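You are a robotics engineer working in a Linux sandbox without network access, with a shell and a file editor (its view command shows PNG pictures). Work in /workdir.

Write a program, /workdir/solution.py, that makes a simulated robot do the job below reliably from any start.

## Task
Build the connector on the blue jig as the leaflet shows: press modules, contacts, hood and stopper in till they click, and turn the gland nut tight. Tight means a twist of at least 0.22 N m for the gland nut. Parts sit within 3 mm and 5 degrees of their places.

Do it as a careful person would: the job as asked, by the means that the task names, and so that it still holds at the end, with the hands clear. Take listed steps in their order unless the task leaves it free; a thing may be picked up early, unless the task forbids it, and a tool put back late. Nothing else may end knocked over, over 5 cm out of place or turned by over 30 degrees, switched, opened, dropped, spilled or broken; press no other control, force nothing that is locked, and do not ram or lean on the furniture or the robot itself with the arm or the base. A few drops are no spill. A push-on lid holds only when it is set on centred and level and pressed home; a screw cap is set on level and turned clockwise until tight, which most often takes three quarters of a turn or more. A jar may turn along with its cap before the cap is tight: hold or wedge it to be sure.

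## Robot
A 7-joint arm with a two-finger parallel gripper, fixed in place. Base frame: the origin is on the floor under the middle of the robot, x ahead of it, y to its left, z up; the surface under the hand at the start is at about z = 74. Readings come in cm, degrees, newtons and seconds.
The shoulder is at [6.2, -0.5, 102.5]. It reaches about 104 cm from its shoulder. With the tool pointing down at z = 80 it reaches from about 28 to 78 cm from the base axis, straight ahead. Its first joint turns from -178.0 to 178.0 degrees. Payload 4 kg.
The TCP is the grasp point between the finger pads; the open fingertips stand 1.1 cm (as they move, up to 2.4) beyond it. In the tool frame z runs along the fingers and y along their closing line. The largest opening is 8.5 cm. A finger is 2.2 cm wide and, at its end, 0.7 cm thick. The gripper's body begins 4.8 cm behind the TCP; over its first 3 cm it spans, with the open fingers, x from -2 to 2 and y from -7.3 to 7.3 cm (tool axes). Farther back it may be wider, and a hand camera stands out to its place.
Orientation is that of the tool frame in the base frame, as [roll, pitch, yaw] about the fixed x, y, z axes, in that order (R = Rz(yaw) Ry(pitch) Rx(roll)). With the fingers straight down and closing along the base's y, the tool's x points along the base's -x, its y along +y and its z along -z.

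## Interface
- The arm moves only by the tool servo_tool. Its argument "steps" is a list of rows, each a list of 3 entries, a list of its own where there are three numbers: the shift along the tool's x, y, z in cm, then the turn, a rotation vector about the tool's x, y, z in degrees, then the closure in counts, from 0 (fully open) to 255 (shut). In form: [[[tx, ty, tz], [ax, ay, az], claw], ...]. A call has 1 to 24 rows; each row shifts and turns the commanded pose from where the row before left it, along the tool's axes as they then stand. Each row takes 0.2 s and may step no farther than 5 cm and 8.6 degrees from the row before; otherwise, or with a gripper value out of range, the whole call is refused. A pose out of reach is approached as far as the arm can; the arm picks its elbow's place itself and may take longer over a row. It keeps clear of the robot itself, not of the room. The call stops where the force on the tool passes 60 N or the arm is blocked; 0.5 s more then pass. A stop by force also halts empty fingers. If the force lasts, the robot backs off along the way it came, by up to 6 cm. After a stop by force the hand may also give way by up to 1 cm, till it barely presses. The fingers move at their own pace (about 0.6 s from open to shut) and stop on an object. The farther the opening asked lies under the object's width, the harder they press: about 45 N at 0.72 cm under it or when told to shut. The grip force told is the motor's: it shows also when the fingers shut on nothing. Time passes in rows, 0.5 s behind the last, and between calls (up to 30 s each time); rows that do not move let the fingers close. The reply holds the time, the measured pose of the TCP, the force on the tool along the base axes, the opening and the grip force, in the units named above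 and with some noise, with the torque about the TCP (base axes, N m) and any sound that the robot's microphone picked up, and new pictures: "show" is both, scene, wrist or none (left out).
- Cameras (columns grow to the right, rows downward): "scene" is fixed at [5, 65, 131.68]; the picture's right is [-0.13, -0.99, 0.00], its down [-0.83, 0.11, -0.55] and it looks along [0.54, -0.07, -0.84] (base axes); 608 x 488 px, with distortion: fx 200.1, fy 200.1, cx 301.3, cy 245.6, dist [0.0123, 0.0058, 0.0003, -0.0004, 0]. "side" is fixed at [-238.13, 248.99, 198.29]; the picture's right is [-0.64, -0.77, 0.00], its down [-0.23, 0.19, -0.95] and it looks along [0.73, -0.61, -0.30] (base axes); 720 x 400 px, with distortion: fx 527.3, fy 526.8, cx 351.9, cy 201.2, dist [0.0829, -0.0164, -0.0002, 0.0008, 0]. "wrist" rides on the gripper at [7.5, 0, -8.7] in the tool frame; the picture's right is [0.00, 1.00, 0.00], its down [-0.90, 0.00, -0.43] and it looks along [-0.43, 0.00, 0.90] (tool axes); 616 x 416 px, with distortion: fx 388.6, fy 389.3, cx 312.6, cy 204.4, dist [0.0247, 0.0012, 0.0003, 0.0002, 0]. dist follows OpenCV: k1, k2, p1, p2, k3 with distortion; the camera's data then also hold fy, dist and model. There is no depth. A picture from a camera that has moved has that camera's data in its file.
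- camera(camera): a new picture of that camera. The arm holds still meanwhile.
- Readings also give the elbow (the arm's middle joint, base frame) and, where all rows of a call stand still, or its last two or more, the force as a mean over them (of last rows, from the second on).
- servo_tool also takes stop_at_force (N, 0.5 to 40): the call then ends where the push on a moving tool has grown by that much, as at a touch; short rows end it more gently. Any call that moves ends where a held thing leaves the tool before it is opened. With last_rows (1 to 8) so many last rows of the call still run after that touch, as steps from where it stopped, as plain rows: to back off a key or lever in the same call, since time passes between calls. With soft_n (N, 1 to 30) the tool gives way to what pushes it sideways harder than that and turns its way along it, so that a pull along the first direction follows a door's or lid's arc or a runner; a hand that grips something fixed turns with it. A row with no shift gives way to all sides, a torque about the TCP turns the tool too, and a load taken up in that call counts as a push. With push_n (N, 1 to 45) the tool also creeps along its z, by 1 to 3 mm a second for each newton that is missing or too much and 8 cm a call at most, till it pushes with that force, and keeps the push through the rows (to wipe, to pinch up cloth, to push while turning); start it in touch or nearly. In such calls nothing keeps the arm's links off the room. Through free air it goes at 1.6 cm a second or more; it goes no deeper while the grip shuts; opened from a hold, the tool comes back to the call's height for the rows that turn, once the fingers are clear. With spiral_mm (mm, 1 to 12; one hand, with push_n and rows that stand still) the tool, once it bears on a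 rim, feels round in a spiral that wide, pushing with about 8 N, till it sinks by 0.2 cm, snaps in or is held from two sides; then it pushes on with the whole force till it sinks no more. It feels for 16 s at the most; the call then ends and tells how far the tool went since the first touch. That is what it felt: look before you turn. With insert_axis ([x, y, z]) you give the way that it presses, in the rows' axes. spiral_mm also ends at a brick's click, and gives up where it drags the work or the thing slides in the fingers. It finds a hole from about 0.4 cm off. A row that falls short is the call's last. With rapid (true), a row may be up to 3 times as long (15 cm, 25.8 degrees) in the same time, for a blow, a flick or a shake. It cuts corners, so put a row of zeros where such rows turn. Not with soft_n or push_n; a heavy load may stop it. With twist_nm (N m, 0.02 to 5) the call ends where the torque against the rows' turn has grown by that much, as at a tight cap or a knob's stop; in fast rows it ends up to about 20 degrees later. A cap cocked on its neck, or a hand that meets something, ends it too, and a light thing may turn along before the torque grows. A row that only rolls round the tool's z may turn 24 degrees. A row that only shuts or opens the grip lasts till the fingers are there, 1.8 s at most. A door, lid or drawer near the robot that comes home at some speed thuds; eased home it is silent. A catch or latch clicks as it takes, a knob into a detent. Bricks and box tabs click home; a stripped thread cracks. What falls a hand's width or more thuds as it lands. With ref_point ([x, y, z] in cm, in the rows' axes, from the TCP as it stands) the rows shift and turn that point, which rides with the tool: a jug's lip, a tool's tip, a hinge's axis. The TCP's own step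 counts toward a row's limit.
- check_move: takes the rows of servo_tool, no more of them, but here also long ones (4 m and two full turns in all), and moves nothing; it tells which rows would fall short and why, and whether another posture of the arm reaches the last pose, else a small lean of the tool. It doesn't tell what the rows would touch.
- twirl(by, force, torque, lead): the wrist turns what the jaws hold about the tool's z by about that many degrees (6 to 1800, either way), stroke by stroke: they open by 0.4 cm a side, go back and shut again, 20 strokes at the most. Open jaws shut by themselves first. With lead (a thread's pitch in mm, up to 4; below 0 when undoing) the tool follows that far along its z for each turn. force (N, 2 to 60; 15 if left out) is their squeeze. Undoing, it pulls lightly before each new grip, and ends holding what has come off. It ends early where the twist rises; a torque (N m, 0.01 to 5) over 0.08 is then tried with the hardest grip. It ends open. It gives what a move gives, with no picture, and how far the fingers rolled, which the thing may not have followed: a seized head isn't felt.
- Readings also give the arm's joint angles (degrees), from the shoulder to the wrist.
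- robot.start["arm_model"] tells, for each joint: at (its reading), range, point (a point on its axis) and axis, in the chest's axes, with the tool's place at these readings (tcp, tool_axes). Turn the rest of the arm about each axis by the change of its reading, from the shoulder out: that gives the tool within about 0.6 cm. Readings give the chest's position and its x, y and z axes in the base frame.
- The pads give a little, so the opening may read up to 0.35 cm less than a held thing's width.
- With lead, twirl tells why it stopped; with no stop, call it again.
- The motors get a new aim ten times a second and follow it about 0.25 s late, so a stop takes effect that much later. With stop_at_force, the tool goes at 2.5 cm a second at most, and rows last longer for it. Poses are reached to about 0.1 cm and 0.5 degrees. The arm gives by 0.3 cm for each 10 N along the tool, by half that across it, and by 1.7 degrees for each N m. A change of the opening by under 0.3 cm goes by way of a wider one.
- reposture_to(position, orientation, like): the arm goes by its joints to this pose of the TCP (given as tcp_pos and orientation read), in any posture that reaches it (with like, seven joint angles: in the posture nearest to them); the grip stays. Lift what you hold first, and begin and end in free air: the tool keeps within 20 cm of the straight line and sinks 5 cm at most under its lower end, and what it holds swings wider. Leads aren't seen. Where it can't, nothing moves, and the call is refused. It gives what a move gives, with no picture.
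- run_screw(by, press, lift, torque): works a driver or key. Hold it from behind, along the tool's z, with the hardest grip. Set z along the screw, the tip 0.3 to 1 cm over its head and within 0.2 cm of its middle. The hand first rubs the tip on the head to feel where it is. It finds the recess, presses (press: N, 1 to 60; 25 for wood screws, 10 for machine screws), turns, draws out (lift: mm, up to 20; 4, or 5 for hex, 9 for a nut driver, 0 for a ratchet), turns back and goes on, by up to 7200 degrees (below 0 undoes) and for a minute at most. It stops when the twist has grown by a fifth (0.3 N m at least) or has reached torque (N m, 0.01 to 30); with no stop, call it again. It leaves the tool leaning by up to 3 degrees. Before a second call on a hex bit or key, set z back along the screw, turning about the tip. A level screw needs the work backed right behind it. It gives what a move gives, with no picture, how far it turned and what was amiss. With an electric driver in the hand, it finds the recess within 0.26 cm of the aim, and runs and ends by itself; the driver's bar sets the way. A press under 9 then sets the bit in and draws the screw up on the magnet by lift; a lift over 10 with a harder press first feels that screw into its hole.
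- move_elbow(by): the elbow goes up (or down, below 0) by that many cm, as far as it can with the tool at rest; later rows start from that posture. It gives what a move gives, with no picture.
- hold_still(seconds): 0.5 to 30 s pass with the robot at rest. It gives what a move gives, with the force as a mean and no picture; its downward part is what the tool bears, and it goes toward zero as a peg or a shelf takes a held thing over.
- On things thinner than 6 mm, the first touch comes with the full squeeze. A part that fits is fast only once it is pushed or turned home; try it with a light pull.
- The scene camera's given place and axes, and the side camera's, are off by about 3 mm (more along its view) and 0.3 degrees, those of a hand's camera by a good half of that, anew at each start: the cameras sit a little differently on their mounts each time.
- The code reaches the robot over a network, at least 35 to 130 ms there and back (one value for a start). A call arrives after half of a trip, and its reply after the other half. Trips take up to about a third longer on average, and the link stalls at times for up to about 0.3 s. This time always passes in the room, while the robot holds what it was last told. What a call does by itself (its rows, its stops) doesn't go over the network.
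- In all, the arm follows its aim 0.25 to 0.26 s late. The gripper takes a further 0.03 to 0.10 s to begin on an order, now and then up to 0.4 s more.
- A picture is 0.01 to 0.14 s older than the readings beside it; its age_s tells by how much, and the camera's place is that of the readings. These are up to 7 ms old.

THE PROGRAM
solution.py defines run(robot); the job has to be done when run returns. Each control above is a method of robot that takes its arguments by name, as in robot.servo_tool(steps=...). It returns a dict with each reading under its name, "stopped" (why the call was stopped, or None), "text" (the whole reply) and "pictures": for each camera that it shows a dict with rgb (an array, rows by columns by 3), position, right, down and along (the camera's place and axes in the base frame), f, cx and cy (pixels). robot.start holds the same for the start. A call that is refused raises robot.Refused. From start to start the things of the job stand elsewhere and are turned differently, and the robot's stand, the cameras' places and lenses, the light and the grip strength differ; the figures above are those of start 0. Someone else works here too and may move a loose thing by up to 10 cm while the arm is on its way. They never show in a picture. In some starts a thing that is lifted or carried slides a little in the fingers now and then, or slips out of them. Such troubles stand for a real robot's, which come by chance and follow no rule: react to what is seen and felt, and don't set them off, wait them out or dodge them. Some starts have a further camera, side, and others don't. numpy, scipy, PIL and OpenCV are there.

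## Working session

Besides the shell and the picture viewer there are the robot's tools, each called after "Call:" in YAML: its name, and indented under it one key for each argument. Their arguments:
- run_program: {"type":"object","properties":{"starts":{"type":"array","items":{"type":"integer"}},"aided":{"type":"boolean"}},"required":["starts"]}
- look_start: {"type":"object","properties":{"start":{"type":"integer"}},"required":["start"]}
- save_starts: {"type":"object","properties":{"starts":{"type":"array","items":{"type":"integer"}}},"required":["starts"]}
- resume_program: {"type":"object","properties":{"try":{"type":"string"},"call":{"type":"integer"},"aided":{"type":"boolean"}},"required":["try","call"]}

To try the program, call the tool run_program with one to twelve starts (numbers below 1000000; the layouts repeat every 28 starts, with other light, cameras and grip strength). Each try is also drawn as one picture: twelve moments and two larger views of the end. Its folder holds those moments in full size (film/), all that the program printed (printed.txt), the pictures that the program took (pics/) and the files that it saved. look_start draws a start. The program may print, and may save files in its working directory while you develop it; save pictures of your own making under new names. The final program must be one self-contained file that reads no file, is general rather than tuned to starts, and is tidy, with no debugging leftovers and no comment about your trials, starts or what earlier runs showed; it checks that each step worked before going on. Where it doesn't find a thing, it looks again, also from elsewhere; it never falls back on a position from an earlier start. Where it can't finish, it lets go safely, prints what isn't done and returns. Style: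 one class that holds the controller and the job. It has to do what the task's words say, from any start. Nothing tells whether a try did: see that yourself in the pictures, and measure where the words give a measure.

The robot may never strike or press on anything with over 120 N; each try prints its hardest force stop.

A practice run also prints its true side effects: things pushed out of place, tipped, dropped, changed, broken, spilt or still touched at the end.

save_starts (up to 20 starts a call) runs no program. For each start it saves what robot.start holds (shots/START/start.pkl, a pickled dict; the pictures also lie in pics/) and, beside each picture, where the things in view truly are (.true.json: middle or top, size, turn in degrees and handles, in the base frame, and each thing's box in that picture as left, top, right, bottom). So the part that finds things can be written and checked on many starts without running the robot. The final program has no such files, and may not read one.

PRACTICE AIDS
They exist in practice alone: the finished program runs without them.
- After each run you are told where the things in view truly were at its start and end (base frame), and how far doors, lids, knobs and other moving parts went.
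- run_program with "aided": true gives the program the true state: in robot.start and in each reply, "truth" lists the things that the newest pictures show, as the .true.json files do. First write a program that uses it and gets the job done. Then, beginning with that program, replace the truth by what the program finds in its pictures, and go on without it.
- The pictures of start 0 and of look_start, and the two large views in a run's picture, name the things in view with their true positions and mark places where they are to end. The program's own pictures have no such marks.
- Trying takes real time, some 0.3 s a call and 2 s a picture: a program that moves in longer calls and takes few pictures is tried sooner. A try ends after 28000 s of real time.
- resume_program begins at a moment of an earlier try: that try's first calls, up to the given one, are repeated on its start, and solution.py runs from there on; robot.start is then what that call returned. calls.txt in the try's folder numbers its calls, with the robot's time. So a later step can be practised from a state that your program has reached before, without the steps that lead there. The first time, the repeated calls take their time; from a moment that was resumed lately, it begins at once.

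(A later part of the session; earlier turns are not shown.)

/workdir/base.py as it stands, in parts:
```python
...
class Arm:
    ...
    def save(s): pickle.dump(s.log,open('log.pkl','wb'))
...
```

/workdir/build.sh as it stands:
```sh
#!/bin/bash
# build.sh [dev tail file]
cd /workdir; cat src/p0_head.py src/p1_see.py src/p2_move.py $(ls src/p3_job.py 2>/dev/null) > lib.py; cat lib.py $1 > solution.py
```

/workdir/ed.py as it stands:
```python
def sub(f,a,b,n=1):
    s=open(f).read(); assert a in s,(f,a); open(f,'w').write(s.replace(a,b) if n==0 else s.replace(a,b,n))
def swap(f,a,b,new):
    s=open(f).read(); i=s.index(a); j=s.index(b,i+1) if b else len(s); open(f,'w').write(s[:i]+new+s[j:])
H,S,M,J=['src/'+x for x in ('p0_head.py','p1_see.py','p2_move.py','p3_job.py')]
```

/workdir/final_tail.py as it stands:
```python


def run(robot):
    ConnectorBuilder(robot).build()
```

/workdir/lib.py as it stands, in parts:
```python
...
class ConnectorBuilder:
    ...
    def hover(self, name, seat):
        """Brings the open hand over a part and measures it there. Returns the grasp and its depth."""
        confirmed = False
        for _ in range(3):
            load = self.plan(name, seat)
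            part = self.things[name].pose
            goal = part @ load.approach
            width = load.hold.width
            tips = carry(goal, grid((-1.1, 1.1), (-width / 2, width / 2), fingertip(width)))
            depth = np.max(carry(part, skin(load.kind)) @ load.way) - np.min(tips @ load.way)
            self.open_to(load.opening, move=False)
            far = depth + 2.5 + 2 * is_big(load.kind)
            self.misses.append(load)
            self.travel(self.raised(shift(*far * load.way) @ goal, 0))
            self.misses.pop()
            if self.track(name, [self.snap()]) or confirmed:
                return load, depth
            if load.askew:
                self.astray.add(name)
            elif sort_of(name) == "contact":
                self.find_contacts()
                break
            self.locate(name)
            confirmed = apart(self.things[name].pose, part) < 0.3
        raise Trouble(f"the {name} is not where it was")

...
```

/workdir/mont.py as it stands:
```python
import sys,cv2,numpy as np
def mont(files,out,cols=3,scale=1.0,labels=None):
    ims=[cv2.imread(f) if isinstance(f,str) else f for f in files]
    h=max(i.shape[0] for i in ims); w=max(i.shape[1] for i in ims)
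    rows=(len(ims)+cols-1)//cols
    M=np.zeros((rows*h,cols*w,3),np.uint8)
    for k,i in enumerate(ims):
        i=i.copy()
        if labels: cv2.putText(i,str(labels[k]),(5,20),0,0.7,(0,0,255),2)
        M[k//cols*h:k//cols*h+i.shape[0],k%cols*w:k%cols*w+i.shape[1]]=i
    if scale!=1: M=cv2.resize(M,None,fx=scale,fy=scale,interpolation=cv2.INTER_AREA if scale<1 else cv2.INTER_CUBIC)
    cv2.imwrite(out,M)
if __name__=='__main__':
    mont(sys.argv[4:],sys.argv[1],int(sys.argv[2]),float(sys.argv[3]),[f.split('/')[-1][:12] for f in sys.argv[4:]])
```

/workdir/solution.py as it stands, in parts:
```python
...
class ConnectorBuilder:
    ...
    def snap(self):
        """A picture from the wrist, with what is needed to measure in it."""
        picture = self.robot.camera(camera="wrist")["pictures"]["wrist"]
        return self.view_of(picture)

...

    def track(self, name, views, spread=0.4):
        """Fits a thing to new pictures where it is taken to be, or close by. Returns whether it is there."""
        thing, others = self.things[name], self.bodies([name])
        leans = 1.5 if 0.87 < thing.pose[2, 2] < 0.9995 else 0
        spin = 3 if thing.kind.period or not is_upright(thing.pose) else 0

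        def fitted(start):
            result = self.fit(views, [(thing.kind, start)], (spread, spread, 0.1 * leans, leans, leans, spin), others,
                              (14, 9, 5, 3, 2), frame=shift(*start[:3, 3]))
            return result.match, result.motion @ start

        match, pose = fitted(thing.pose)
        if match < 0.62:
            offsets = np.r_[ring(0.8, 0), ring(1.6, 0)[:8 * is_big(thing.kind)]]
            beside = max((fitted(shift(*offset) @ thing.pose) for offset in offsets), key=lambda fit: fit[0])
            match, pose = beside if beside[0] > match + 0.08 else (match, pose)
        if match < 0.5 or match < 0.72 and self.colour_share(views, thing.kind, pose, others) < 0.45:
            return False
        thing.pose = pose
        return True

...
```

```bash
cd /workdir && sed -n 1,75p runs/042_start7/trace.txt | cut -c1-170 | grep -v ' pic '; sed -n 305,314p runs/042_start7/trace.txt | cut -c1-170; ls runs/042_start7/pics | head -40 | tr '\n' ' '
```

```text
  #1 servo 1  p[44.41, 24.48, 109.98] f[0.0, 0.5, -0.1] tq0.01 w8.53 j3 -20.5 j7 141.4   
  #2 repos 0  p[45.72, 25.15, 119.02] f[1.5, 1.0, -0.2] tq0.01 w8.53 j3 -0.6 j7 0.4   
  #4 repos 0  p[31.24, 39.59, 118.96] f[-0.3, 0.2, -0.2] tq0.03 w8.53 j3 -2.5 j7 0.5   
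  #6 repos 0  p[52.6, 6.01, 118.98] f[0.3, 0.0, -0.5] tq-0.01 w8.53 j3 4.7 j7 0.2   
  #8 repos 0  p[50.77, -14.26, 118.96] f[0.3, -0.3, -0.8] tq0.02 w8.53 j3 3.8 j7 -0.1   
  #10 repos 0  p[40.54, -31.86, 118.97] f[-0.3, 0.2, 0.3] tq0.05 w8.53 j3 2.2 j7 -0.5   
 find leaflet True 0.84 [52.14 10.98 75.  ]
 find jig True 0.91 [41.36  6.33 75.4 ] err [0.16 0.03 0.  ] yaw -0.4 tilt 0.0/0
 find hood True 0.91 [ 64.18 -23.93  80.23]
 find housing True 0.59 [ 55.9  -27.1   77.74] err [ 0.5  -2.6  -0.36] yaw 1.6 tilt 11.2/0
 find gasket True 0.95 [ 47.04 -25.36  76.55] err [ 0.14 -0.16  0.05] yaw -0.4 tilt 0.0/0
 find rest True 0.83 [ 56.12 -24.58  75.1 ]
 find orange True 0.88 [58.08 43.5  79.  ] err [0.28 0.1  0.  ] yaw -0.2 tilt 0.0/0
 find white True 0.87 [58.05 53.96 79.  ] err [0.35 0.16 0.  ] yaw 0.4 tilt 0.0/0
 find blue True 0.95 [58.1  38.28 79.  ] err [0.3  0.08 0.  ] yaw -0.2 tilt 0.0/0
 find green True 0.94 [58.06 48.73 79.  ] err [0.26 0.13 0.  ] yaw 0.3 tilt 0.0/0
 find block True 0.75 [50.23 46.09 75.35]
 find nut True 0.86 [52.81 46.09 78.  ]
 find grommet True 1.00 [52.83 53.92 78.05] err [0.33 0.12 0.05] yaw 0.0 tilt 0.0/0
 find stopper True 0.97 [63.29 37.36 75.3 ]
  #12 servo 18  p[40.57, 10.62, 91.82] f[0.4, -0.3, 0.0] tq0.0 w8.53 j3 -17.3 j7 -132.0   
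  #14 servo 24  p[40.98, 7.82, 88.68] f[-0.4, 0.4, 0.6] tq0.01 w8.53 j3 -46.2 j7 0.6   
  #15 servo 22  p[37.45, 9.05, 85.27] f[-0.7, 0.5, 0.3] tq0.01 w8.53 j3 -68.5 j7 130.2   
  #16 move_ 0 {'by': 7.218737014563345} p[37.37, 9.09, 85.28] f[-0.9, 0.4, -0.4] tq0.02 w8.53 j3 1.0 j7 149.0   
  #18 servo 24  p[38.55, 5.06, 84.87] f[0.1, -0.5, -0.2] tq0.01 w8.53 j3 25.6 j7 60.5   
  #19 servo 10  p[40.69, 6.1, 85.49] f[-0.2, 0.7, 0.2] tq0.03 w8.53 j3 35.9 j7 24.0   
  #21 servo 16  p[42.0, 2.42, 91.75] f[0.0, -0.1, 0.5] tq0.0 w8.53 j3 9.2 j7 128.9   
 calib m0.94 s0.99 [-0.08  0.15  0.03  0.    0.    0.5 ] mount [ 7.31 -0.1  -8.77] [ 0.06  0.05 -0.46] z 74.03 [41.2   6.3  75.43] err [-0.   -0.    0.03] yaw 0.1 tilt 0.
== CK stopper call 22 t=56.2 cpu=12
 plan stopper (1.8, 1.1) yaw 150 lean -8 roll 10 tight 0 slant 13 cost 7.69 cpu 1
  #23 servo 24  p[53.6, 39.24, 89.34] f[0.7, 0.1, -0.3] tq-0.01 w3.11 j3 3.1 j7 104.3   
  #24 servo 4  p[61.39, 36.62, 81.8] f[0.3, 0.0, -0.2] tq-0.01 w3.11 j3 3.0 j7 109.7   
 track stopper True m0.57 s0.27 [-0.01  0.15  0.    0.    0.    0.  ] [62.39 37.64 75.3 ]
  #26 servo 6 {'stop_at_force': 8} p[62.34, 38.45, 79.81] f[0.2, -0.1, 1.6] tq-0.01 w3.17 j3 3.1 j7 109.8   
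  #27 servo 1  p[62.31, 38.23, 79.8] f[0.4, 1.0, 0.0] tq-0.01 w3.13 j3 3.1 j7 109.7   
  #28 servo 7 {'stop_at_force': 6} p[62.37, 38.17, 78.77] f[-0.4, -0.3, 0.8] tq-0.02 w3.15 j3 3.0 j7 109.6 stopped in row 7: TOUCH  
 TROUBLE the fingers touched something beside the stopper
  #29 servo 6  p[62.44, 38.27, 83.85] f[-0.9, 0.3, 0.2] tq0.03 w3.12 j3 2.8 j7 110.7   
  #30 servo 24  p[52.49, 31.08, 96.14] f[0.0, -1.0, 0.5] tq0.01 w8.51 j3 31.2 j7 0.7   
  #31 servo 14  p[59.07, 35.58, 96.28] f[1.0, -0.6, -0.1] tq-0.01 w8.51 j3 43.1 j7 -48.4   
  #33 servo 4  p[58.82, 39.29, 96.78] f[-1.0, -0.2, -0.6] tq0.0 w8.51 j3 45.9 j7 -56.6   
  #35 servo 9  p[49.43, 41.7, 92.19] f[-0.4, -0.3, 0.7] tq-0.03 w8.51 j3 58.9 j7 -56.7   
  #36 move_ 0 {'by': 7.515516129310001} p[49.45, 41.71, 92.2] f[-0.3, -0.4, 0.1] tq-0.01 w8.51 j3 25.2 j7 -88.3   
 find stopper True 0.90 [63.04 37.31 75.25]
  #38 servo 15  p[60.94, 40.4, 87.41] f[0.4, -0.1, 0.4] tq0.0 w8.51 j3 -8.7 j7 16.7   
  #40 servo 24  p[52.57, 34.1, 105.12] f[-0.4, 0.4, 0.3] tq0.03 w8.51 j3 10.6 j7 -80.2   
  #41 servo 5  p[57.05, 37.3, 92.81] f[-1.5, 1.7, 0.2] tq0.0 w8.51 j3 9.8 j7 -84.8   
  #43 servo 8  p[51.2, 40.94, 89.51] f[0.9, -0.5, 0.3] tq0.01 w8.51 j3 22.7 j7 -93.3   
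 find stopper True 0.85 [62.97 37.34 75.4 ]
 plan stopper (1.8, 1.7) yaw 105 lean 8 roll -10 tight 0 slant 13 cost 9.50 cpu 1
  #45 servo 20  p[62.88, 37.71, 81.71] f[-0.1, 0.1, -0.4] tq-0.03 w3.17 j3 5.4 j7 -60.0   
 track stopper True m0.92 s0.65 [ 0.03 -0.01  0.    0.    0.    0.  ] [63.   37.33 75.4 ]
  #47 servo 4 {'stop_at_force': 8} p[62.75, 37.77, 80.01] f[0.9, 0.5, -0.3] tq-0.01 w3.17 j3 5.4 j7 -60.4   
  #48 servo 5 {'stop_at_force': 6} p[62.75, 37.71, 78.46] f[-0.2, -0.5, -0.4] tq0.0 w3.17 j3 5.5 j7 -60.7   
  #49 servo 1  p[62.8, 37.76, 78.41] f[0.0, -1.5, 0.0] tq0.02 w3.17 j3 5.5 j7 -60.7   
  #50 servo 1  p[62.8, 37.76, 78.4] f[-0.3, -0.4, -0.1] tq-0.05 w1.77 j3 5.5 j7 -60.7   
  #51 servo 3  p[62.9, 37.87, 81.9] f[0.1, -0.1, -0.5] tq0.04 w1.77 j3 5.5 j7 -59.9   
 PICKED
  #233 servo 24  p[39.98, 10.79, 98.19] f[-0.2, -0.2, -0.1] tq0.03 w3.36 j3 22.9 j7 35.0   
  #234 servo 11  p[41.49, 6.0, 96.55] f[-0.5, 0.3, -0.8] tq-0.01 w3.36 j3 32.0 j7 10.4   
== CK stopper call 234 t=551.3 cpu=89
 plan stopper (1.8, 1.1) yaw 150 lean -8 roll 10 tight 0 slant 13 cost 7.68 cpu 1
  #235 servo 24  p[55.02, 41.76, 91.65] f[0.0, 0.0, -0.3] tq0.02 w3.16 j3 0.4 j7 104.6   
  #236 servo 5  p[61.77, 36.85, 82.38] f[3.2, -0.4, 6.7] tq-0.04 w3.2 j3 0.2 j7 108.8   
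  #237 servo 2 {'stop_at_force': 10} p[60.85, 36.93, 80.95] f[0.1, 0.3, 0.0] tq0.0 w3.17 j3 0.1 j7 109.0   
 pic 67 stopper snap<hover
 track stopper False m0.00 s0.08 [0. 0. 0. 0. 0. 0.] [63.11 37.41 75.3 ]
  #239 servo 20  p[60.95, 41.08, 96.42] f[-0.5, 0.6, 0.5] tq-0.02 w8.52 j3 12.7 j7 28.5   
000_scene.json 000_scene.png 000_side.json 000_side.png 000_wrist.json 000_wrist.png 004_wrist.json 004_wrist.png 006_wrist.json 006_wrist.png 009_wrist.json 009_wrist.png 011_wrist.json 011_wrist.png 013_wrist.json 013_wrist.png 016_wrist.json 016_wrist.png 022_wrist.json 022_wrist.png 026_wrist.json 026_wrist.png 029_wrist.json 029_wrist.png 033_wrist.json 033_wrist.png 042_wrist.json 042_wrist.png 044_wrist.json 044_wrist.png 048_wrist.json 048_wrist.png 051_wrist.json 051_wrist.png 055_wrist.json 055_wrist.png 057_wrist.json 057_wrist.png 060_wrist.json 060_wrist.png 
```

```bash
cd /workdir && cat > e.py <<'EOF'
exec(open('ed.py').read())
sub(J,'def track(self, name, views, spread=0.4):','def track(self, name, views, spread=0.4, least=0.5):')
sub(J,'        if match < 0.5 or match < 0.72 and','        if match < least or match < 0.72 and')
sub(J,'''            if self.track(name, [self.snap()]) or confirmed:
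''','''            if self.track(name, [self.snap()], least=0.7 if name == "stopper" else 0.5) or confirmed:
''')
EOF
python e.py && ./build.sh final_tail.py && awk 'length>120' solution.py | wc -l && python -m pyflakes solution.py 2>&1 | head; cp solution.py final_v3.py; rm -rf src_043; cp -r src src_043; df -h . | tail -1
```

```text
0
python3.13: No module named pyflakes
/dev/vda        252G  3.9G   78G   5% /
```

Call:
run_program:
  starts: [108,109,110,111,112,113,114,115,116,117,118,127]

```text
start 108: the program ran to its end; ended at 731 s after 382 calls; force stops 0; side effects: none; picture: runs/043_start108/film.png
truly, at the start (base frame, cm): connector jig middle [37.5, -6.8, 75.4], turned 57.0 degrees; connector housing middle [45.5, -37.5, 78.1], turned -90.0 degrees; housing gasket middle [36.9, -37.5, 76.5], turned -90.0 degrees; rubber grommet middle [49.7, 36.1, 78.0], turned -91.0 degrees; orange module middle [54.8, 25.7, 79.0], turned -91.0 degrees; power contact middle [39.3, 36.2, 76.7], turned -91.0 degrees; power contact middle [44.5, 36.2, 76.7], turned -91.0 degrees; white module middle [54.9, 36.1, 79.0], turned -91.0 degrees; power contact middle [39.2, 31.0, 76.7], turned -91.0 degrees; power contact middle [44.4, 31.0, 76.7], turned -91.0 degrees; blue module middle [51.2, 20.1, 79.0], turned 9.0 degrees; power contact middle [39.2, 25.8, 76.7], turned -91.0 degrees; power contact middle [44.4, 25.8, 76.7], turned -91.0 degrees; green module middle [54.8, 30.9, 79.0], turned -91.0 degrees; power contact middle [39.1, 20.6, 76.7], turned -91.0 degrees; power contact middle [44.3, 20.6, 76.7], turned -91.0 degrees
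truly, at the end (base frame, cm): connector jig middle [37.5, -6.8, 75.4], turned 57.0 degrees; connector housing middle [37.5, -6.8, 77.3], turned 57.0 degrees; housing gasket middle [37.5, -6.8, 78.1], turned 57.0 degrees; orange module middle [35.0, -10.8, 78.3], turned -123.0 degrees; white module middle [36.7, -8.1, 78.3], turned -123.0 degrees; blue module middle [38.4, -5.5, 78.3], turned 57.0 degrees; green module middle [40.1, -2.8, 78.3], turned -123.0 degrees; connector hood middle [37.5, -6.8, 82.5], turned -123.0 degrees; gland nut middle [37.5, -6.8, 86.8], turned -157.0 degrees; gland stopper middle [37.5, -6.8, 87.9], turned -23.0 degrees; connector leaflet middle [61.9, -5.0, 87.3], turned -90.0 degrees; connector shell rest middle [45.5, -37.5, 75.1], turned -90.0 degrees
The connector is built.

start 109: the program ran to its end; ended at 759 s after 407 calls; force stops 0; side effects: none; picture: runs/043_start109/film.png
truly, at the start (base frame, cm): connector jig middle [31.5, 38.5, 75.4], turned -45.0 degrees; connector housing middle [60.8, 18.5, 78.1], turned -53.0 degrees; housing gasket middle [53.9, 13.3, 76.5], turned -53.0 degrees; rubber grommet middle [8.5, 74.6, 78.0], turned -48.0 degrees; orange module middle [19.4, 70.3, 79.0], turned -48.0 degrees; power contact middle [0.8, 67.7, 76.7], turned -48.0 degrees; power contact middle [4.7, 71.1, 76.7], turned -48.0 degrees; white module middle [12.4, 78.1, 79.0], turned -48.0 degrees; power contact middle [4.3, 63.8, 76.7], turned -48.0 degrees; power contact middle [8.1, 67.3, 76.7], turned -48.0 degrees; blue module middle [22.8, 66.4, 79.0], turned -48.0 degrees; power contact middle [7.7, 59.9, 76.7], turned -48.0 degrees; power contact middle [11.6, 63.4, 76.7],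 turned -48.0 degrees; green module middle [15.9, 74.2, 79.0], turned -48.0 degrees; power contact middle [11.2, 56.0, 76.7], turned -48.0 degrees; power contact middle [15.1, 59.5, 76.7], turned -48.0 degrees
truly, at the end (base frame, cm): connector jig middle [31.5, 38.6, 75.4], turned -45.0 degrees; connector housing middle [31.5, 38.6, 77.3], turned -45.0 degrees; housing gasket middle [31.5, 38.6, 78.1], turned 135.0 degrees; orange module middle [28.2, 41.9, 78.3], turned -45.0 degrees; white module middle [30.4, 39.7, 78.3], turned -45.0 degrees; blue module middle [32.6, 37.5, 78.3], turned -46.0 degrees; green module middle [34.8, 35.2, 78.3], turned -45.0 degrees; connector hood middle [31.5, 38.6, 82.5], turned 135.0 degrees; gland nut middle [31.5, 38.6, 86.8], turned -91.0 degrees; gland stopper middle [31.5, 38.6, 87.9], turned 26.0 degrees; connector leaflet middle [43.9, 51.1, 87.3], turned -45.0 degrees; connector parts block middle [11.8, 67.0, 75.6], turned -48.0 degrees
The connector is built.

start 110: the program ran to its end; ended at 835 s after 414 calls; force stops 0; side effects: none; picture: runs/043_start110/film.png
truly, at the start (base frame, cm): connector jig middle [34.2, 36.2, 75.4], turned -163.0 degrees; connector housing middle [64.6, 10.6, 78.1], turned -48.0 degrees; housing gasket middle [58.3, 4.8, 76.5], turned -48.0 degrees; orange module middle [24.6, 60.2, 79.0], turned -52.0 degrees; power contact middle [5.9, 58.7, 76.7], turned -52.0 degrees; power contact middle [10.0, 61.9, 76.7], turned -52.0 degrees; white module middle [18.2, 68.3, 79.0], turned -52.0 degrees; power contact middle [9.1, 54.6, 76.7], turned -52.0 degrees; power contact middle [13.2, 57.8, 76.7], turned -52.0 degrees; blue module middle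 [27.8, 56.1, 79.0], turned -52.0 degrees; power contact middle [12.3, 50.5, 76.7], turned -52.0 degrees; power contact middle [16.4, 53.7, 76.7], turned -52.0 degrees; green module middle [17.9, 61.2, 79.0], turned -69.0 degrees; power contact middle [15.6, 46.4, 76.7], turned -52.0 degrees; power contact middle [19.6, 49.6, 76.7], turned -52.0 degrees; connector hood middle [48.4, 22.1, 78.0], turned -15.0 degrees
truly, at the end (base frame, cm): connector jig middle [34.2, 36.2, 75.4], turned -163.0 degrees; connector housing middle [34.3, 36.3, 77.3], turned -163.0 degrees; housing gasket middle [34.2, 36.3, 78.1], turned 17.0 degrees; orange module middle [38.8, 37.6, 78.3], turned -163.0 degrees; white module middle [35.8, 36.7, 78.3], turned -163.0 degrees; green module middle [29.7, 34.9, 78.3], turned -163.0 degrees; connector hood middle [34.3, 36.3, 82.5], turned 17.0 degrees; gland nut middle [34.3, 36.3, 86.8], turned 166.0 degrees; gland stopper middle [34.3, 36.3, 87.9], turned 170.0 degrees; connector leaflet middle [54.4, 47.3, 87.3], turned -45.0 degrees; connector parts block middle [17.2, 57.2, 75.6], turned -52.0 degrees
Trouble: stopped on the way up: stopped in row 3: the held thing left the tool; the commanded pose is now the measured one
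Trouble: stopped on the way: stopped in row 5: the held thing left the tool; the commanded pose is now the measured one
The connector is built.

start 111: the program ran to its end; ended at 802 s after 418 calls; force stops 0; side effects: none; picture: runs/043_start111/film.png
truly, at the start (base frame, cm): connector jig middle [40.5, 37.3, 75.4], turned 141.0 degrees; connector housing middle [74.2, 12.7, 78.1], turned -44.0 degrees; housing gasket middle [68.2, 6.6, 76.5], turned -44.0 degrees; rubber grommet middle [21.4, 66.2, 78.0], turned -41.0 degrees; orange module middle [32.7, 63.3, 79.0], turned -41.0 degrees; power contact middle [14.6, 58.3, 76.7], turned -41.0 degrees; power contact middle [18.0, 62.3, 76.7], turned -41.0 degrees; white module middle [24.8, 70.1, 79.0], turned -41.0 degrees; power contact middle [18.6, 54.9, 76.7], turned -41.0 degrees; power contact middle [22.0, 58.9, 76.7], turned -41.0 degrees; blue module middle [36.6, 59.9, 79.0], turned -41.0 degrees; power contact middle [22.5, 51.5, 76.7], turned -41.0 degrees; power contact middle [25.9, 55.5, 76.7], turned -41.0 degrees; green module middle [28.8, 66.7, 79.0], turned -41.0 degrees; power contact middle [26.4, 48.1, 76.7], turned -41.0 degrees; power contact middle [29.8, 52.1, 76.7], turned -41.0 degrees
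truly, at the end (base frame, cm): connector jig middle [40.5, 37.3, 75.4], turned 141.0 degrees; connector housing middle [40.5, 37.3, 77.3], turned 141.0 degrees; housing gasket middle [40.6, 37.4, 78.1], turned -39.0 degrees; orange module middle [44.2, 34.3, 78.3], turned 141.0 degrees; white module middle [41.8, 36.3, 78.3], turned 141.0 degrees; blue module middle [39.3, 38.3, 78.3], turned 141.0 degrees; green module middle [36.9, 40.3, 78.3], turned -39.0 degrees; connector hood middle [40.5, 37.3, 82.5], turned 141.0 degrees; gland nut middle [40.5, 37.3, 86.8], turned -78.0 degrees; gland stopper middle [40.5, 37.3, 87.9], turned 130.0 degrees; connector leaflet middle [61.4, 47.3, 87.3], turned -45.0 degrees; connector parts block middle [25.7, 59.1, 75.6], turned -41.0 degrees
Trouble: the fingers did not shut on the hood
The connector is built.

start 112: the program ran to its end; ended at 778 s after 420 calls; force stops 0; side effects: none; picture: runs/043_start112/film.png
truly, at the start (base frame, cm): connector jig middle [26.9, 32.9, 75.4], turned 102.0 degrees; connector housing middle [67.9, 18.8, 78.1], turned -35.0 degrees; housing gasket middle [62.9, 11.7, 76.5], turned -35.0 degrees; orange module middle [17.7, 61.4, 79.0], turned -43.0 degrees; white module middle [10.1, 68.5, 79.0], turned -43.0 degrees; blue module middle [21.5, 57.8, 79.0], turned -43.0 degrees; green module middle [13.9, 64.9, 79.0], turned -43.0 degrees; connector hood middle [72.8, 25.8, 80.2], turned -35.0 degrees; gland nut middle [12.6, 57.9, 78.0], turned -166.0 degrees; connector leaflet middle [47.3, 47.3, 87.3], turned -45.0 degrees; connector parts block middle [10.5, 57.5, 75.6], turned -43.0 degrees
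truly, at the end (base frame, cm): connector jig middle [26.9, 32.9, 75.4], turned 102.0 degrees; connector housing middle [26.9, 32.9, 77.3], turned 103.0 degrees; housing gasket middle [26.9, 33.0, 78.1], turned 103.0 degrees; orange module middle [28.0, 28.3, 78.3], turned -78.0 degrees; white module middle [27.3, 31.4, 78.3], turned -77.0 degrees; blue module middle [26.6, 34.4, 78.3], turned -78.0 degrees; green module middle [25.9, 37.5, 78.3], turned -78.0 degrees; connector hood middle [26.9, 32.9, 82.5], turned 103.0 degrees; gland nut middle [26.9, 32.9, 86.8], turned 135.0 degrees; gland stopper middle [26.9, 32.9, 87.9], turned -175.0 degrees; connector leaflet middle [47.3, 47.3, 87.3], turned -45.0 degrees; connector parts block middle [10.5, 57.4, 75.6], turned -43.0 degrees
The connector is built.

start 113: the program ran to its end; ended at 767 s after 420 calls; force stops 0; side effects: none; picture: runs/043_start113/film.png
truly, at the start (base frame, cm): connector jig middle [25.8, 29.8, 75.4], turned -22.0 degrees; connector housing middle [60.7, 1.2, 78.1], turned -43.0 degrees; housing gasket middle [54.9, -5.1, 76.5], turned -43.0 degrees; rubber grommet middle [9.1, 59.0, 78.0], turned -45.0 degrees; orange module middle [18.3, 48.3, 79.0], turned 12.0 degrees; power contact middle [5.4, 55.3, 76.7], turned -45.0 degrees; white module middle [12.7, 62.6, 79.0], turned -45.0 degrees; power contact middle [5.4, 47.9, 76.7], turned -45.0 degrees; power contact middle [9.1, 51.6, 76.7], turned -45.0 degrees; blue module middle [20.9, 55.8, 79.0], turned -135.0 degrees; power contact middle [9.1, 44.3, 76.7], turned -45.0 degrees; power contact middle [12.7, 47.9, 76.7], turned -45.0 degrees; green module middle [16.4, 59.0, 79.0], turned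 -45.0 degrees; power contact middle [12.7, 40.6, 76.7], turned -45.0 degrees; power contact middle [16.4, 44.3, 76.7], turned -45.0 degrees; connector hood middle [66.6, 7.5, 80.2], turned -43.0 degrees
truly, at the end (base frame, cm): connector jig middle [25.8, 29.8, 75.4], turned -22.0 degrees; connector housing middle [25.8, 29.8, 77.3], turned -22.0 degrees; housing gasket middle [25.9, 29.8, 78.1], turned -22.0 degrees; connector hood middle [25.8, 29.8, 82.5], turned -22.0 degrees; gland nut middle [25.8, 29.8, 86.8], turned -81.0 degrees; gland stopper middle [25.8, 29.8, 87.9], turned 36.0 degrees; connector leaflet middle [46.2, 39.0, 87.3], turned -44.0 degrees; connector parts block middle [12.8, 51.5, 75.6], turned -45.0 degrees
The connector is built.

start 114: the program ran to its end; ended at 828 s after 437 calls; force stops 0; side effects: none; picture: runs/043_start114/film.png
truly, at the start (base frame, cm): connector jig middle [30.5, 33.0, 75.4], turned 18.0 degrees; connector housing middle [72.2, 8.5, 78.1], turned -36.0 degrees; housing gasket middle [67.2, 1.6, 76.5], turned -36.0 degrees; rubber grommet middle [21.1, 66.4, 78.0], turned -49.0 degrees; orange module middle [28.9, 65.6, 79.0], turned -89.0 degrees; power contact middle [13.2, 59.5, 76.7], turned -49.0 degrees; power contact middle [17.1, 63.0, 76.7], turned -49.0 degrees; white module middle [25.0, 69.8, 79.0], turned -49.0 degrees; power contact middle [16.7, 55.6, 76.7], turned -49.0 degrees; power contact middle [20.6, 59.1, 76.7], turned -49.0 degrees; blue module middle [35.3, 58.1, 79.0], turned -49.0 degrees; power contact middle [20.1, 51.7, 76.7], turned -49.0 degrees; power contact middle [24.0, 55.1, 76.7], turned -49.0 degrees; green module middle [28.4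, 55.5, 79.0], turned -135.0 degrees; power contact middle [23.5, 47.8, 76.7], turned -49.0 degrees; power contact middle [27.4, 51.2, 76.7], turned -49.0 degrees
truly, at the end (base frame, cm): connector jig middle [30.6, 33.0, 75.4], turned 18.0 degrees; connector housing middle [30.6, 33.0, 77.3], turned 18.0 degrees; housing gasket middle [30.6, 32.9, 78.1], turned 18.0 degrees; orange module middle [26.1, 31.5, 78.3], turned -161.0 degrees; white module middle [29.1, 32.5, 78.3], turned 18.0 degrees; blue module middle [32.1, 33.5, 78.3], turned -162.0 degrees; green module middle [35.0, 34.5, 78.3], turned -162.0 degrees; connector hood middle [30.6, 33.0, 82.5], turned 18.0 degrees; gland nut middle [30.6, 33.0, 86.8], turned -88.0 degrees; gland stopper middle [30.6, 33.0, 87.9], turned -155.0 degrees; connector leaflet middle [54.4, 40.2, 87.3], turned -45.0 degrees; connector parts block middle [24.2, 58.8, 75.6], turned -49.0 degrees
Trouble: stopped on the way: stopped in row 11: the held thing left the tool; the commanded pose is now the measured one
The connector is built.

start 115: the program ran to its end; ended at 778 s after 398 calls; force stops 0; side effects: none; picture: runs/043_start115/film.png
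truly, at the start (base frame, cm): connector jig middle [44.8, 32.5, 75.4], turned -97.0 degrees; connector housing middle [60.9, 18.6, 76.5], turned 22.0 degrees; housing gasket middle [68.3, 5.3, 76.5], turned -47.0 degrees; rubber grommet middle [23.1, 68.7, 78.0], turned -45.0 degrees; orange module middle [34.2, 65.0, 79.0], turned -45.0 degrees; power contact middle [15.8, 61.3, 76.7], turned -45.0 degrees; power contact middle [19.5, 65.0, 76.7], turned -45.0 degrees; white module middle [26.8, 72.4, 79.0], turned -45.0 degrees; power contact middle [19.5, 57.6, 76.7], turned -45.0 degrees; power contact middle [23.2, 61.3, 76.7], turned -45.0 degrees; blue module middle [37.9, 61.4, 79.0], turned -45.0 degrees; power contact middle [23.2, 54.0, 76.7], turned -45.0 degrees; power contact middle [26.9, 57.7, 76.7], turned -45.0 degrees; green module middle [30.5, 68.7, 79.0], turned -45.0 degrees; power contact middle [26.9, 50.3, 76.7], turned -45.0 degrees; power contact middle [30.6, 54.0, 76.7], turned -45.0 degrees
truly, at the end (base frame, cm): connector jig middle [44.8, 32.5, 75.4], turned -97.0 degrees; connector housing middle [44.8, 32.5, 77.3], turned -97.0 degrees; housing gasket middle [44.8, 32.4, 78.1], turned 83.0 degrees; orange module middle [45.3, 37.2, 78.3], turned -97.0 degrees; white module middle [45.0, 34.0, 78.3], turned -97.0 degrees; blue module middle [44.6, 30.9, 78.3], turned -97.0 degrees; green module middle [44.2, 27.8, 78.3], turned -97.0 degrees; connector hood middle [44.8, 32.5, 82.5], turned 83.0 degrees; gland nut middle [44.8, 32.5, 86.8], turned -94.0 degrees; gland stopper middle [44.8, 32.5, 87.9], turned -119.0 degrees; connector leaflet middle [61.4, 47.3, 87.3], turned -45.0 degrees; connector parts block middle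 [26.7, 61.3, 75.6], turned -44.0 degrees
The connector is built.

start 116: the program ran to its end; ended at 806 s after 433 calls; force stops 0; side effects: none; picture: runs/043_start116/film.png
truly, at the start (base frame, cm): connector jig middle [45.0, 17.2, 75.4], turned 14.0 degrees; connector housing middle [70.9, 6.6, 78.1], turned -54.0 degrees; housing gasket middle [63.9, 1.6, 76.5], turned -54.0 degrees; orange module middle [26.3, 55.1, 79.0], turned -44.0 degrees; white module middle [18.8, 62.3, 79.0], turned -44.0 degrees; blue module middle [27.3, 47.9, 79.0], turned -133.0 degrees; green module middle [22.6, 58.7, 79.0], turned -44.0 degrees; connector hood middle [77.9, 11.6, 80.2], turned -54.0 degrees; gland nut middle [20.9, 53.2, 78.0], turned -44.0 degrees; connector leaflet middle [54.3, 39.9, 87.3], turned -46.0 degrees
truly, at the end (base frame, cm): connector jig middle [45.0, 17.3, 75.4], turned 14.0 degrees; connector housing middle [45.0, 17.3, 77.3], turned 14.0 degrees; housing gasket middle [45.0, 17.3, 78.1], turned 14.0 degrees; white module middle [43.5, 16.9, 78.3], turned -165.0 degrees; blue module middle [46.5, 17.7, 78.3], turned -166.0 degrees; connector hood middle [45.0, 17.3, 82.5], turned 14.0 degrees; gland nut middle [45.0, 17.3, 86.8], turned -105.0 degrees; gland stopper middle [45.0, 17.3, 87.9], turned 94.0 degrees; connector leaflet middle [54.3, 39.9, 87.3], turned -46.0 degrees; connector shell rest middle [70.9, 6.6, 75.1], turned -54.0 degrees
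The connector is built.

start 117: the program ran to its end; ended at 917 s after 471 calls; force stops 0; side effects: none; picture: runs/043_start117/film.png
truly, at the start (base frame, cm): connector jig middle [33.1, 40.3, 75.4], turned -44.0 degrees; connector housing middle [70.3, 20.3, 78.1], turned -32.0 degrees; housing gasket middle [65.7, 13.0, 76.5], turned -32.0 degrees; rubber grommet middle [9.6, 71.4, 78.0], turned -41.0 degrees; orange module middle [20.9, 68.4, 79.0], turned -41.0 degrees; power contact middle [2.8, 63.6, 76.7], turned -41.0 degrees; power contact middle [6.2, 67.5, 76.7], turned -41.0 degrees; white module middle [13.0, 75.3, 79.0], turned -41.0 degrees; power contact middle [6.7, 60.2, 76.7], turned -41.0 degrees; power contact middle [10.1, 64.1, 76.7], turned -41.0 degrees; blue module middle [19.1, 62.2, 79.0], turned 51.0 degrees; power contact middle [10.6, 56.7, 76.7], turned -41.0 degrees; power contact middle [14.0, 60.6, 76.7], turned -41.0 degrees; green module middle [17.0, 71.9, 79.0], turned -41.0 degrees; connector hood middle [83.7, 31.0, 78.5], turned -51.0 degrees; gland nut middle [15.5, 66.3, 78.0], turned -41.0 degrees
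truly, at the end (base frame, cm): connector jig middle [33.1, 40.3, 75.4], turned -44.0 degrees; connector housing middle [33.1, 40.3, 77.3], turned -44.0 degrees; housing gasket middle [33.1, 40.4, 78.1], turned 136.0 degrees; connector hood middle [33.1, 40.3, 82.5], turned 136.0 degrees; gland nut middle [33.1, 40.3, 86.8], turned -71.0 degrees; gland stopper middle [33.1, 40.3, 87.9], turned 97.0 degrees; connector leaflet middle [49.7, 52.0, 87.3], turned -44.0 degrees; connector parts block middle [13.6, 64.3, 75.6], turned -42.0 degrees
Trouble: no way to hold the gasket
The connector is built.

start 118: the program ran to its end; ended at 996 s after 523 calls; force stops 0; side effects: none; picture: runs/043_start118/film.png
truly, at the start (base frame, cm): connector jig middle [37.3, 32.6, 75.4], turned -140.0 degrees; connector housing middle [49.9, 15.7, 75.9], turned 73.0 degrees; housing gasket middle [69.3, 3.7, 76.5], turned -38.0 degrees; rubber grommet middle [16.7, 60.8, 78.0], turned -47.0 degrees; orange module middle [27.6, 56.8, 79.0], turned -47.0 degrees; power contact middle [9.1, 53.7, 76.7], turned -47.0 degrees; power contact middle [12.9, 57.3, 76.7], turned -47.0 degrees; white module middle [20.5, 64.4, 79.0], turned -47.0 degrees; power contact middle [12.6, 49.9, 76.7], turned -47.0 degrees; power contact middle [16.4, 53.5, 76.7], turned -47.0 degrees; blue module middle [31.1, 53.0, 79.0], turned -47.0 degrees; power contact middle [16.2, 46.1, 76.7], turned -47.0 degrees; power contact middle [20.0, 49.7, 76.7], turned -47.0 degrees; green module middle [24.0, 60.6, 79.0], turned -47.0 degrees; power contact middle [19.7, 42.3, 76.7], turned -47.0 degrees; power contact middle [23.5, 45.9, 76.7], turned -47.0 degrees
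truly, at the end (base frame, cm): connector jig middle [37.3, 32.7, 75.4], turned -140.0 degrees; connector housing middle [37.3, 32.7, 77.3], turned -139.0 degrees; housing gasket middle [37.3, 32.7, 78.1], turned 41.0 degrees; connector hood middle [37.3, 32.7, 82.5], turned 41.0 degrees; gland nut middle [37.3, 32.7, 86.8], turned -93.0 degrees; gland stopper middle [37.3, 32.7, 87.9], turned -127.0 degrees; connector leaflet middle [57.9, 43.7, 87.3], turned -45.0 degrees; connector parts block middle [20.3, 53.2, 75.6], turned -46.0 degrees
The first module does not click: turning the housing round.
The connector is built.

start 127: the program ran to its end; ended at 788 s after 412 calls; force stops 0; side effects: none; picture: runs/043_start127/film.png
truly, at the start (base frame, cm): connector jig middle [28.5, 34.4, 75.4], turned -60.0 degrees; connector housing middle [61.0, 18.6, 78.1], turned -36.0 degrees; housing gasket middle [55.9, 11.7, 76.5], turned -36.0 degrees; orange module middle [16.6, 65.9, 79.0], turned -45.0 degrees; white module middle [9.2, 73.3, 79.0], turned -45.0 degrees; power contact middle [5.5, 62.2, 76.7], turned -45.0 degrees; blue module middle [20.2, 62.2, 79.0], turned -45.0 degrees; power contact middle [5.5, 54.9, 76.7], turned -45.0 degrees; power contact middle [9.2, 58.5, 76.7], turned -45.0 degrees; green module middle [12.9, 69.6, 79.0], turned -45.0 degrees; power contact middle [9.2, 51.2, 76.7], turned -45.0 degrees; power contact middle [12.9, 54.9, 76.7], turned -45.0 degrees; connector hood middle [74.5, 30.7, 78.5], turned -64.0 degrees; gland nut middle [11.0, 64.1, 78.0], turned -45.0 degrees; connector parts block middle [9.2, 62.2, 75.6], turned -45.0 degrees; connector leaflet middle [43.8, 50.8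, 87.3], turned -45.0 degrees
truly, at the end (base frame, cm): connector jig middle [28.5, 34.5, 75.4], turned -60.0 degrees; connector housing middle [28.5, 34.5, 77.3], turned -60.0 degrees; housing gasket middle [28.5, 34.4, 78.1], turned 120.0 degrees; orange module middle [26.2, 38.5, 78.3], turned -60.0 degrees; white module middle [27.7, 35.8, 78.3], turned -60.0 degrees; connector hood middle [28.5, 34.5, 82.5], turned 120.0 degrees; gland nut middle [28.5, 34.5, 86.8], turned -86.0 degrees; gland stopper middle [28.5, 34.5, 87.9], turned -88.0 degrees; connector leaflet middle [43.8, 50.8, 87.3], turned -45.0 degrees; connector parts block middle [9.2, 62.2, 75.6], turned -45.0 degrees
The connector is built.
```

```bash
cd /workdir; ls runs/043_start110; head -5 runs/043_start110/calls.txt | cut -c1-300; tail -42 runs/043_start110/calls.txt | cut -c1-220
```

```text
calls.txt
film
film.png
pics
printed.txt
solution.py
1 0.8 s servo_tool
2 5.2 s reposture_to
3 5.3 s camera
4 7.3 s reposture_to
5 7.5 s camera
373 769.0 s servo_tool
374 769.9 s servo_tool
375 771.4 s servo_tool
376 775.0 s servo_tool
377 776.0 s servo_tool
378 778.4 s move_elbow
379 779.2 s servo_tool
380 781.3 s servo_tool
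381 782.2 s servo_tool
382 783.7 s servo_tool
383 787.3 s servo_tool
384 788.3 s servo_tool
385 789.1 s servo_tool
386 790.1 s servo_tool
387 791.7 s servo_tool
388 792.7 s servo_tool
389 793.8 s servo_tool
390 795.1 s servo_tool
391 796.0 s servo_tool
392 797.2 s servo_tool
393 798.0 s servo_tool
394 800.9 s servo_tool
395 802.0 s servo_tool
396 806.3 s servo_tool
397 806.4 s camera
398 807.9 s servo_tool
399 809.8 s servo_tool
400 810.8 s servo_tool
401 812.0 s servo_tool
402 816.6 s servo_tool
403 816.8 s camera
404 819.3 s servo_tool
405 820.3 s servo_tool
406 822.4 s servo_tool
407 823.9 s servo_tool
408 825.1 s servo_tool
409 826.3 s servo_tool
410 827.2 s servo_tool
411 831.2 s servo_tool
412 832.2 s servo_tool
413 833.1 s servo_tool
414 835.1 s servo_tool
```

View /workdir/runs/043_start110/film.png

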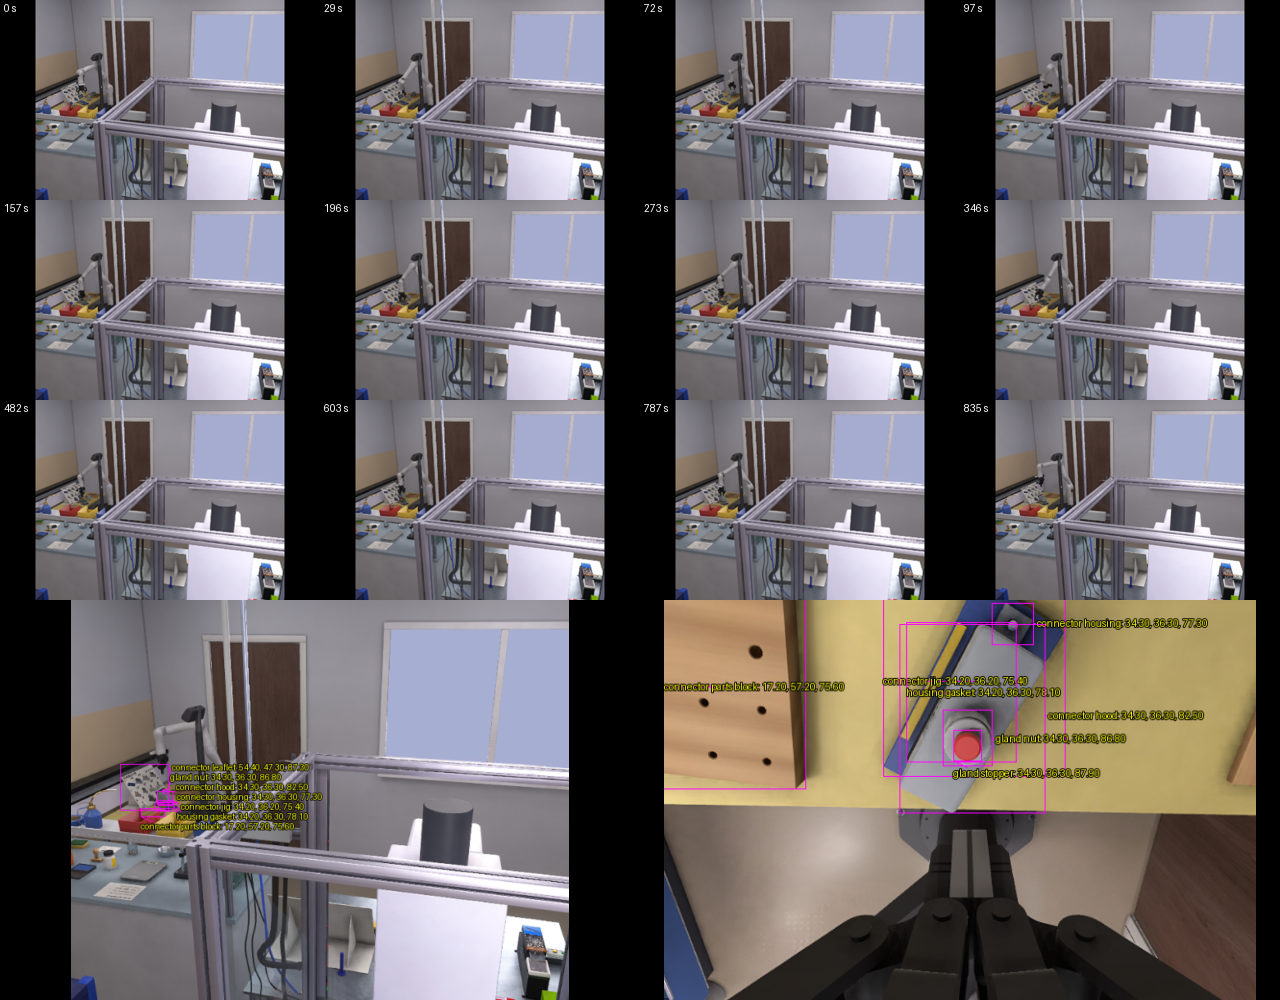

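```bash
cd /workdir && F=""; for s in 108 109 110 111 112 113 114 115 116 117 118 127; do n=$(ls runs/043_start$s/pics/*_wrist.png | wc -l); f=$(ls runs/043_start$s/pics/*_wrist.png | sort -V | tail -8 | head -1); echo $s $n $f; F="$F $f"; done; python mont.py m1.png 4 0.62 $F
```

```text
108 60 runs/043_start108/pics/308_wrist.png
109 60 runs/043_start109/pics/329_wrist.png
110 64 runs/043_start110/pics/333_wrist.png
111 64 runs/043_start111/pics/337_wrist.png
112 60 runs/043_start112/pics/335_wrist.png
113 60 runs/043_start113/pics/340_wrist.png
114 70 runs/043_start114/pics/359_wrist.png
115 60 runs/043_start115/pics/319_wrist.png
116 72 runs/043_start116/pics/452_wrist.png
117 74 runs/043_start117/pics/392_wrist.png
118 90 runs/043_start118/pics/454_wrist.png
127 64 runs/043_start127/pics/332_wrist.png
```

View /workdir/m1.png

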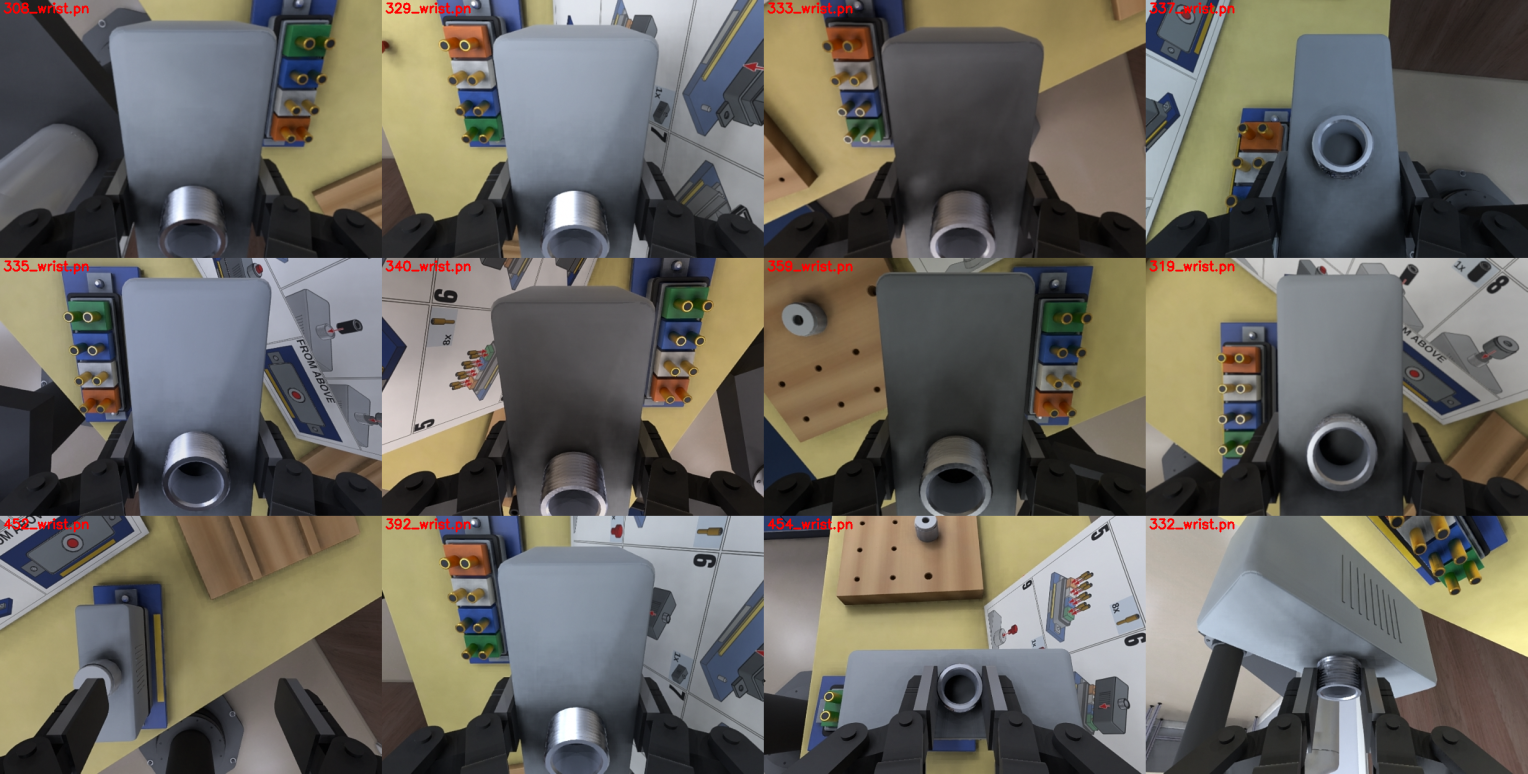

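```bash
cd /workdir && F=""; for s in 111 116 118 127; do f=$(ls runs/043_start$s/pics/*_wrist.png | sort -V | tail -24 ); python mont.py m_$s.png 8 0.32 $f; done; python - <<'EOF'
from PIL import Image
for a,b,o in((111,116,'m1.png'),(118,127,'m2.png')):
    A,B=Image.open(f'm_{a}.png'),Image.open(f'm_{b}.png'); C=Image.new('RGB',(A.width,A.height+B.height+10)); C.paste(A,(0,0)); C.paste(B,(0,A.height+10)); C.save(o)
EOF
```

```text
(no output)
```

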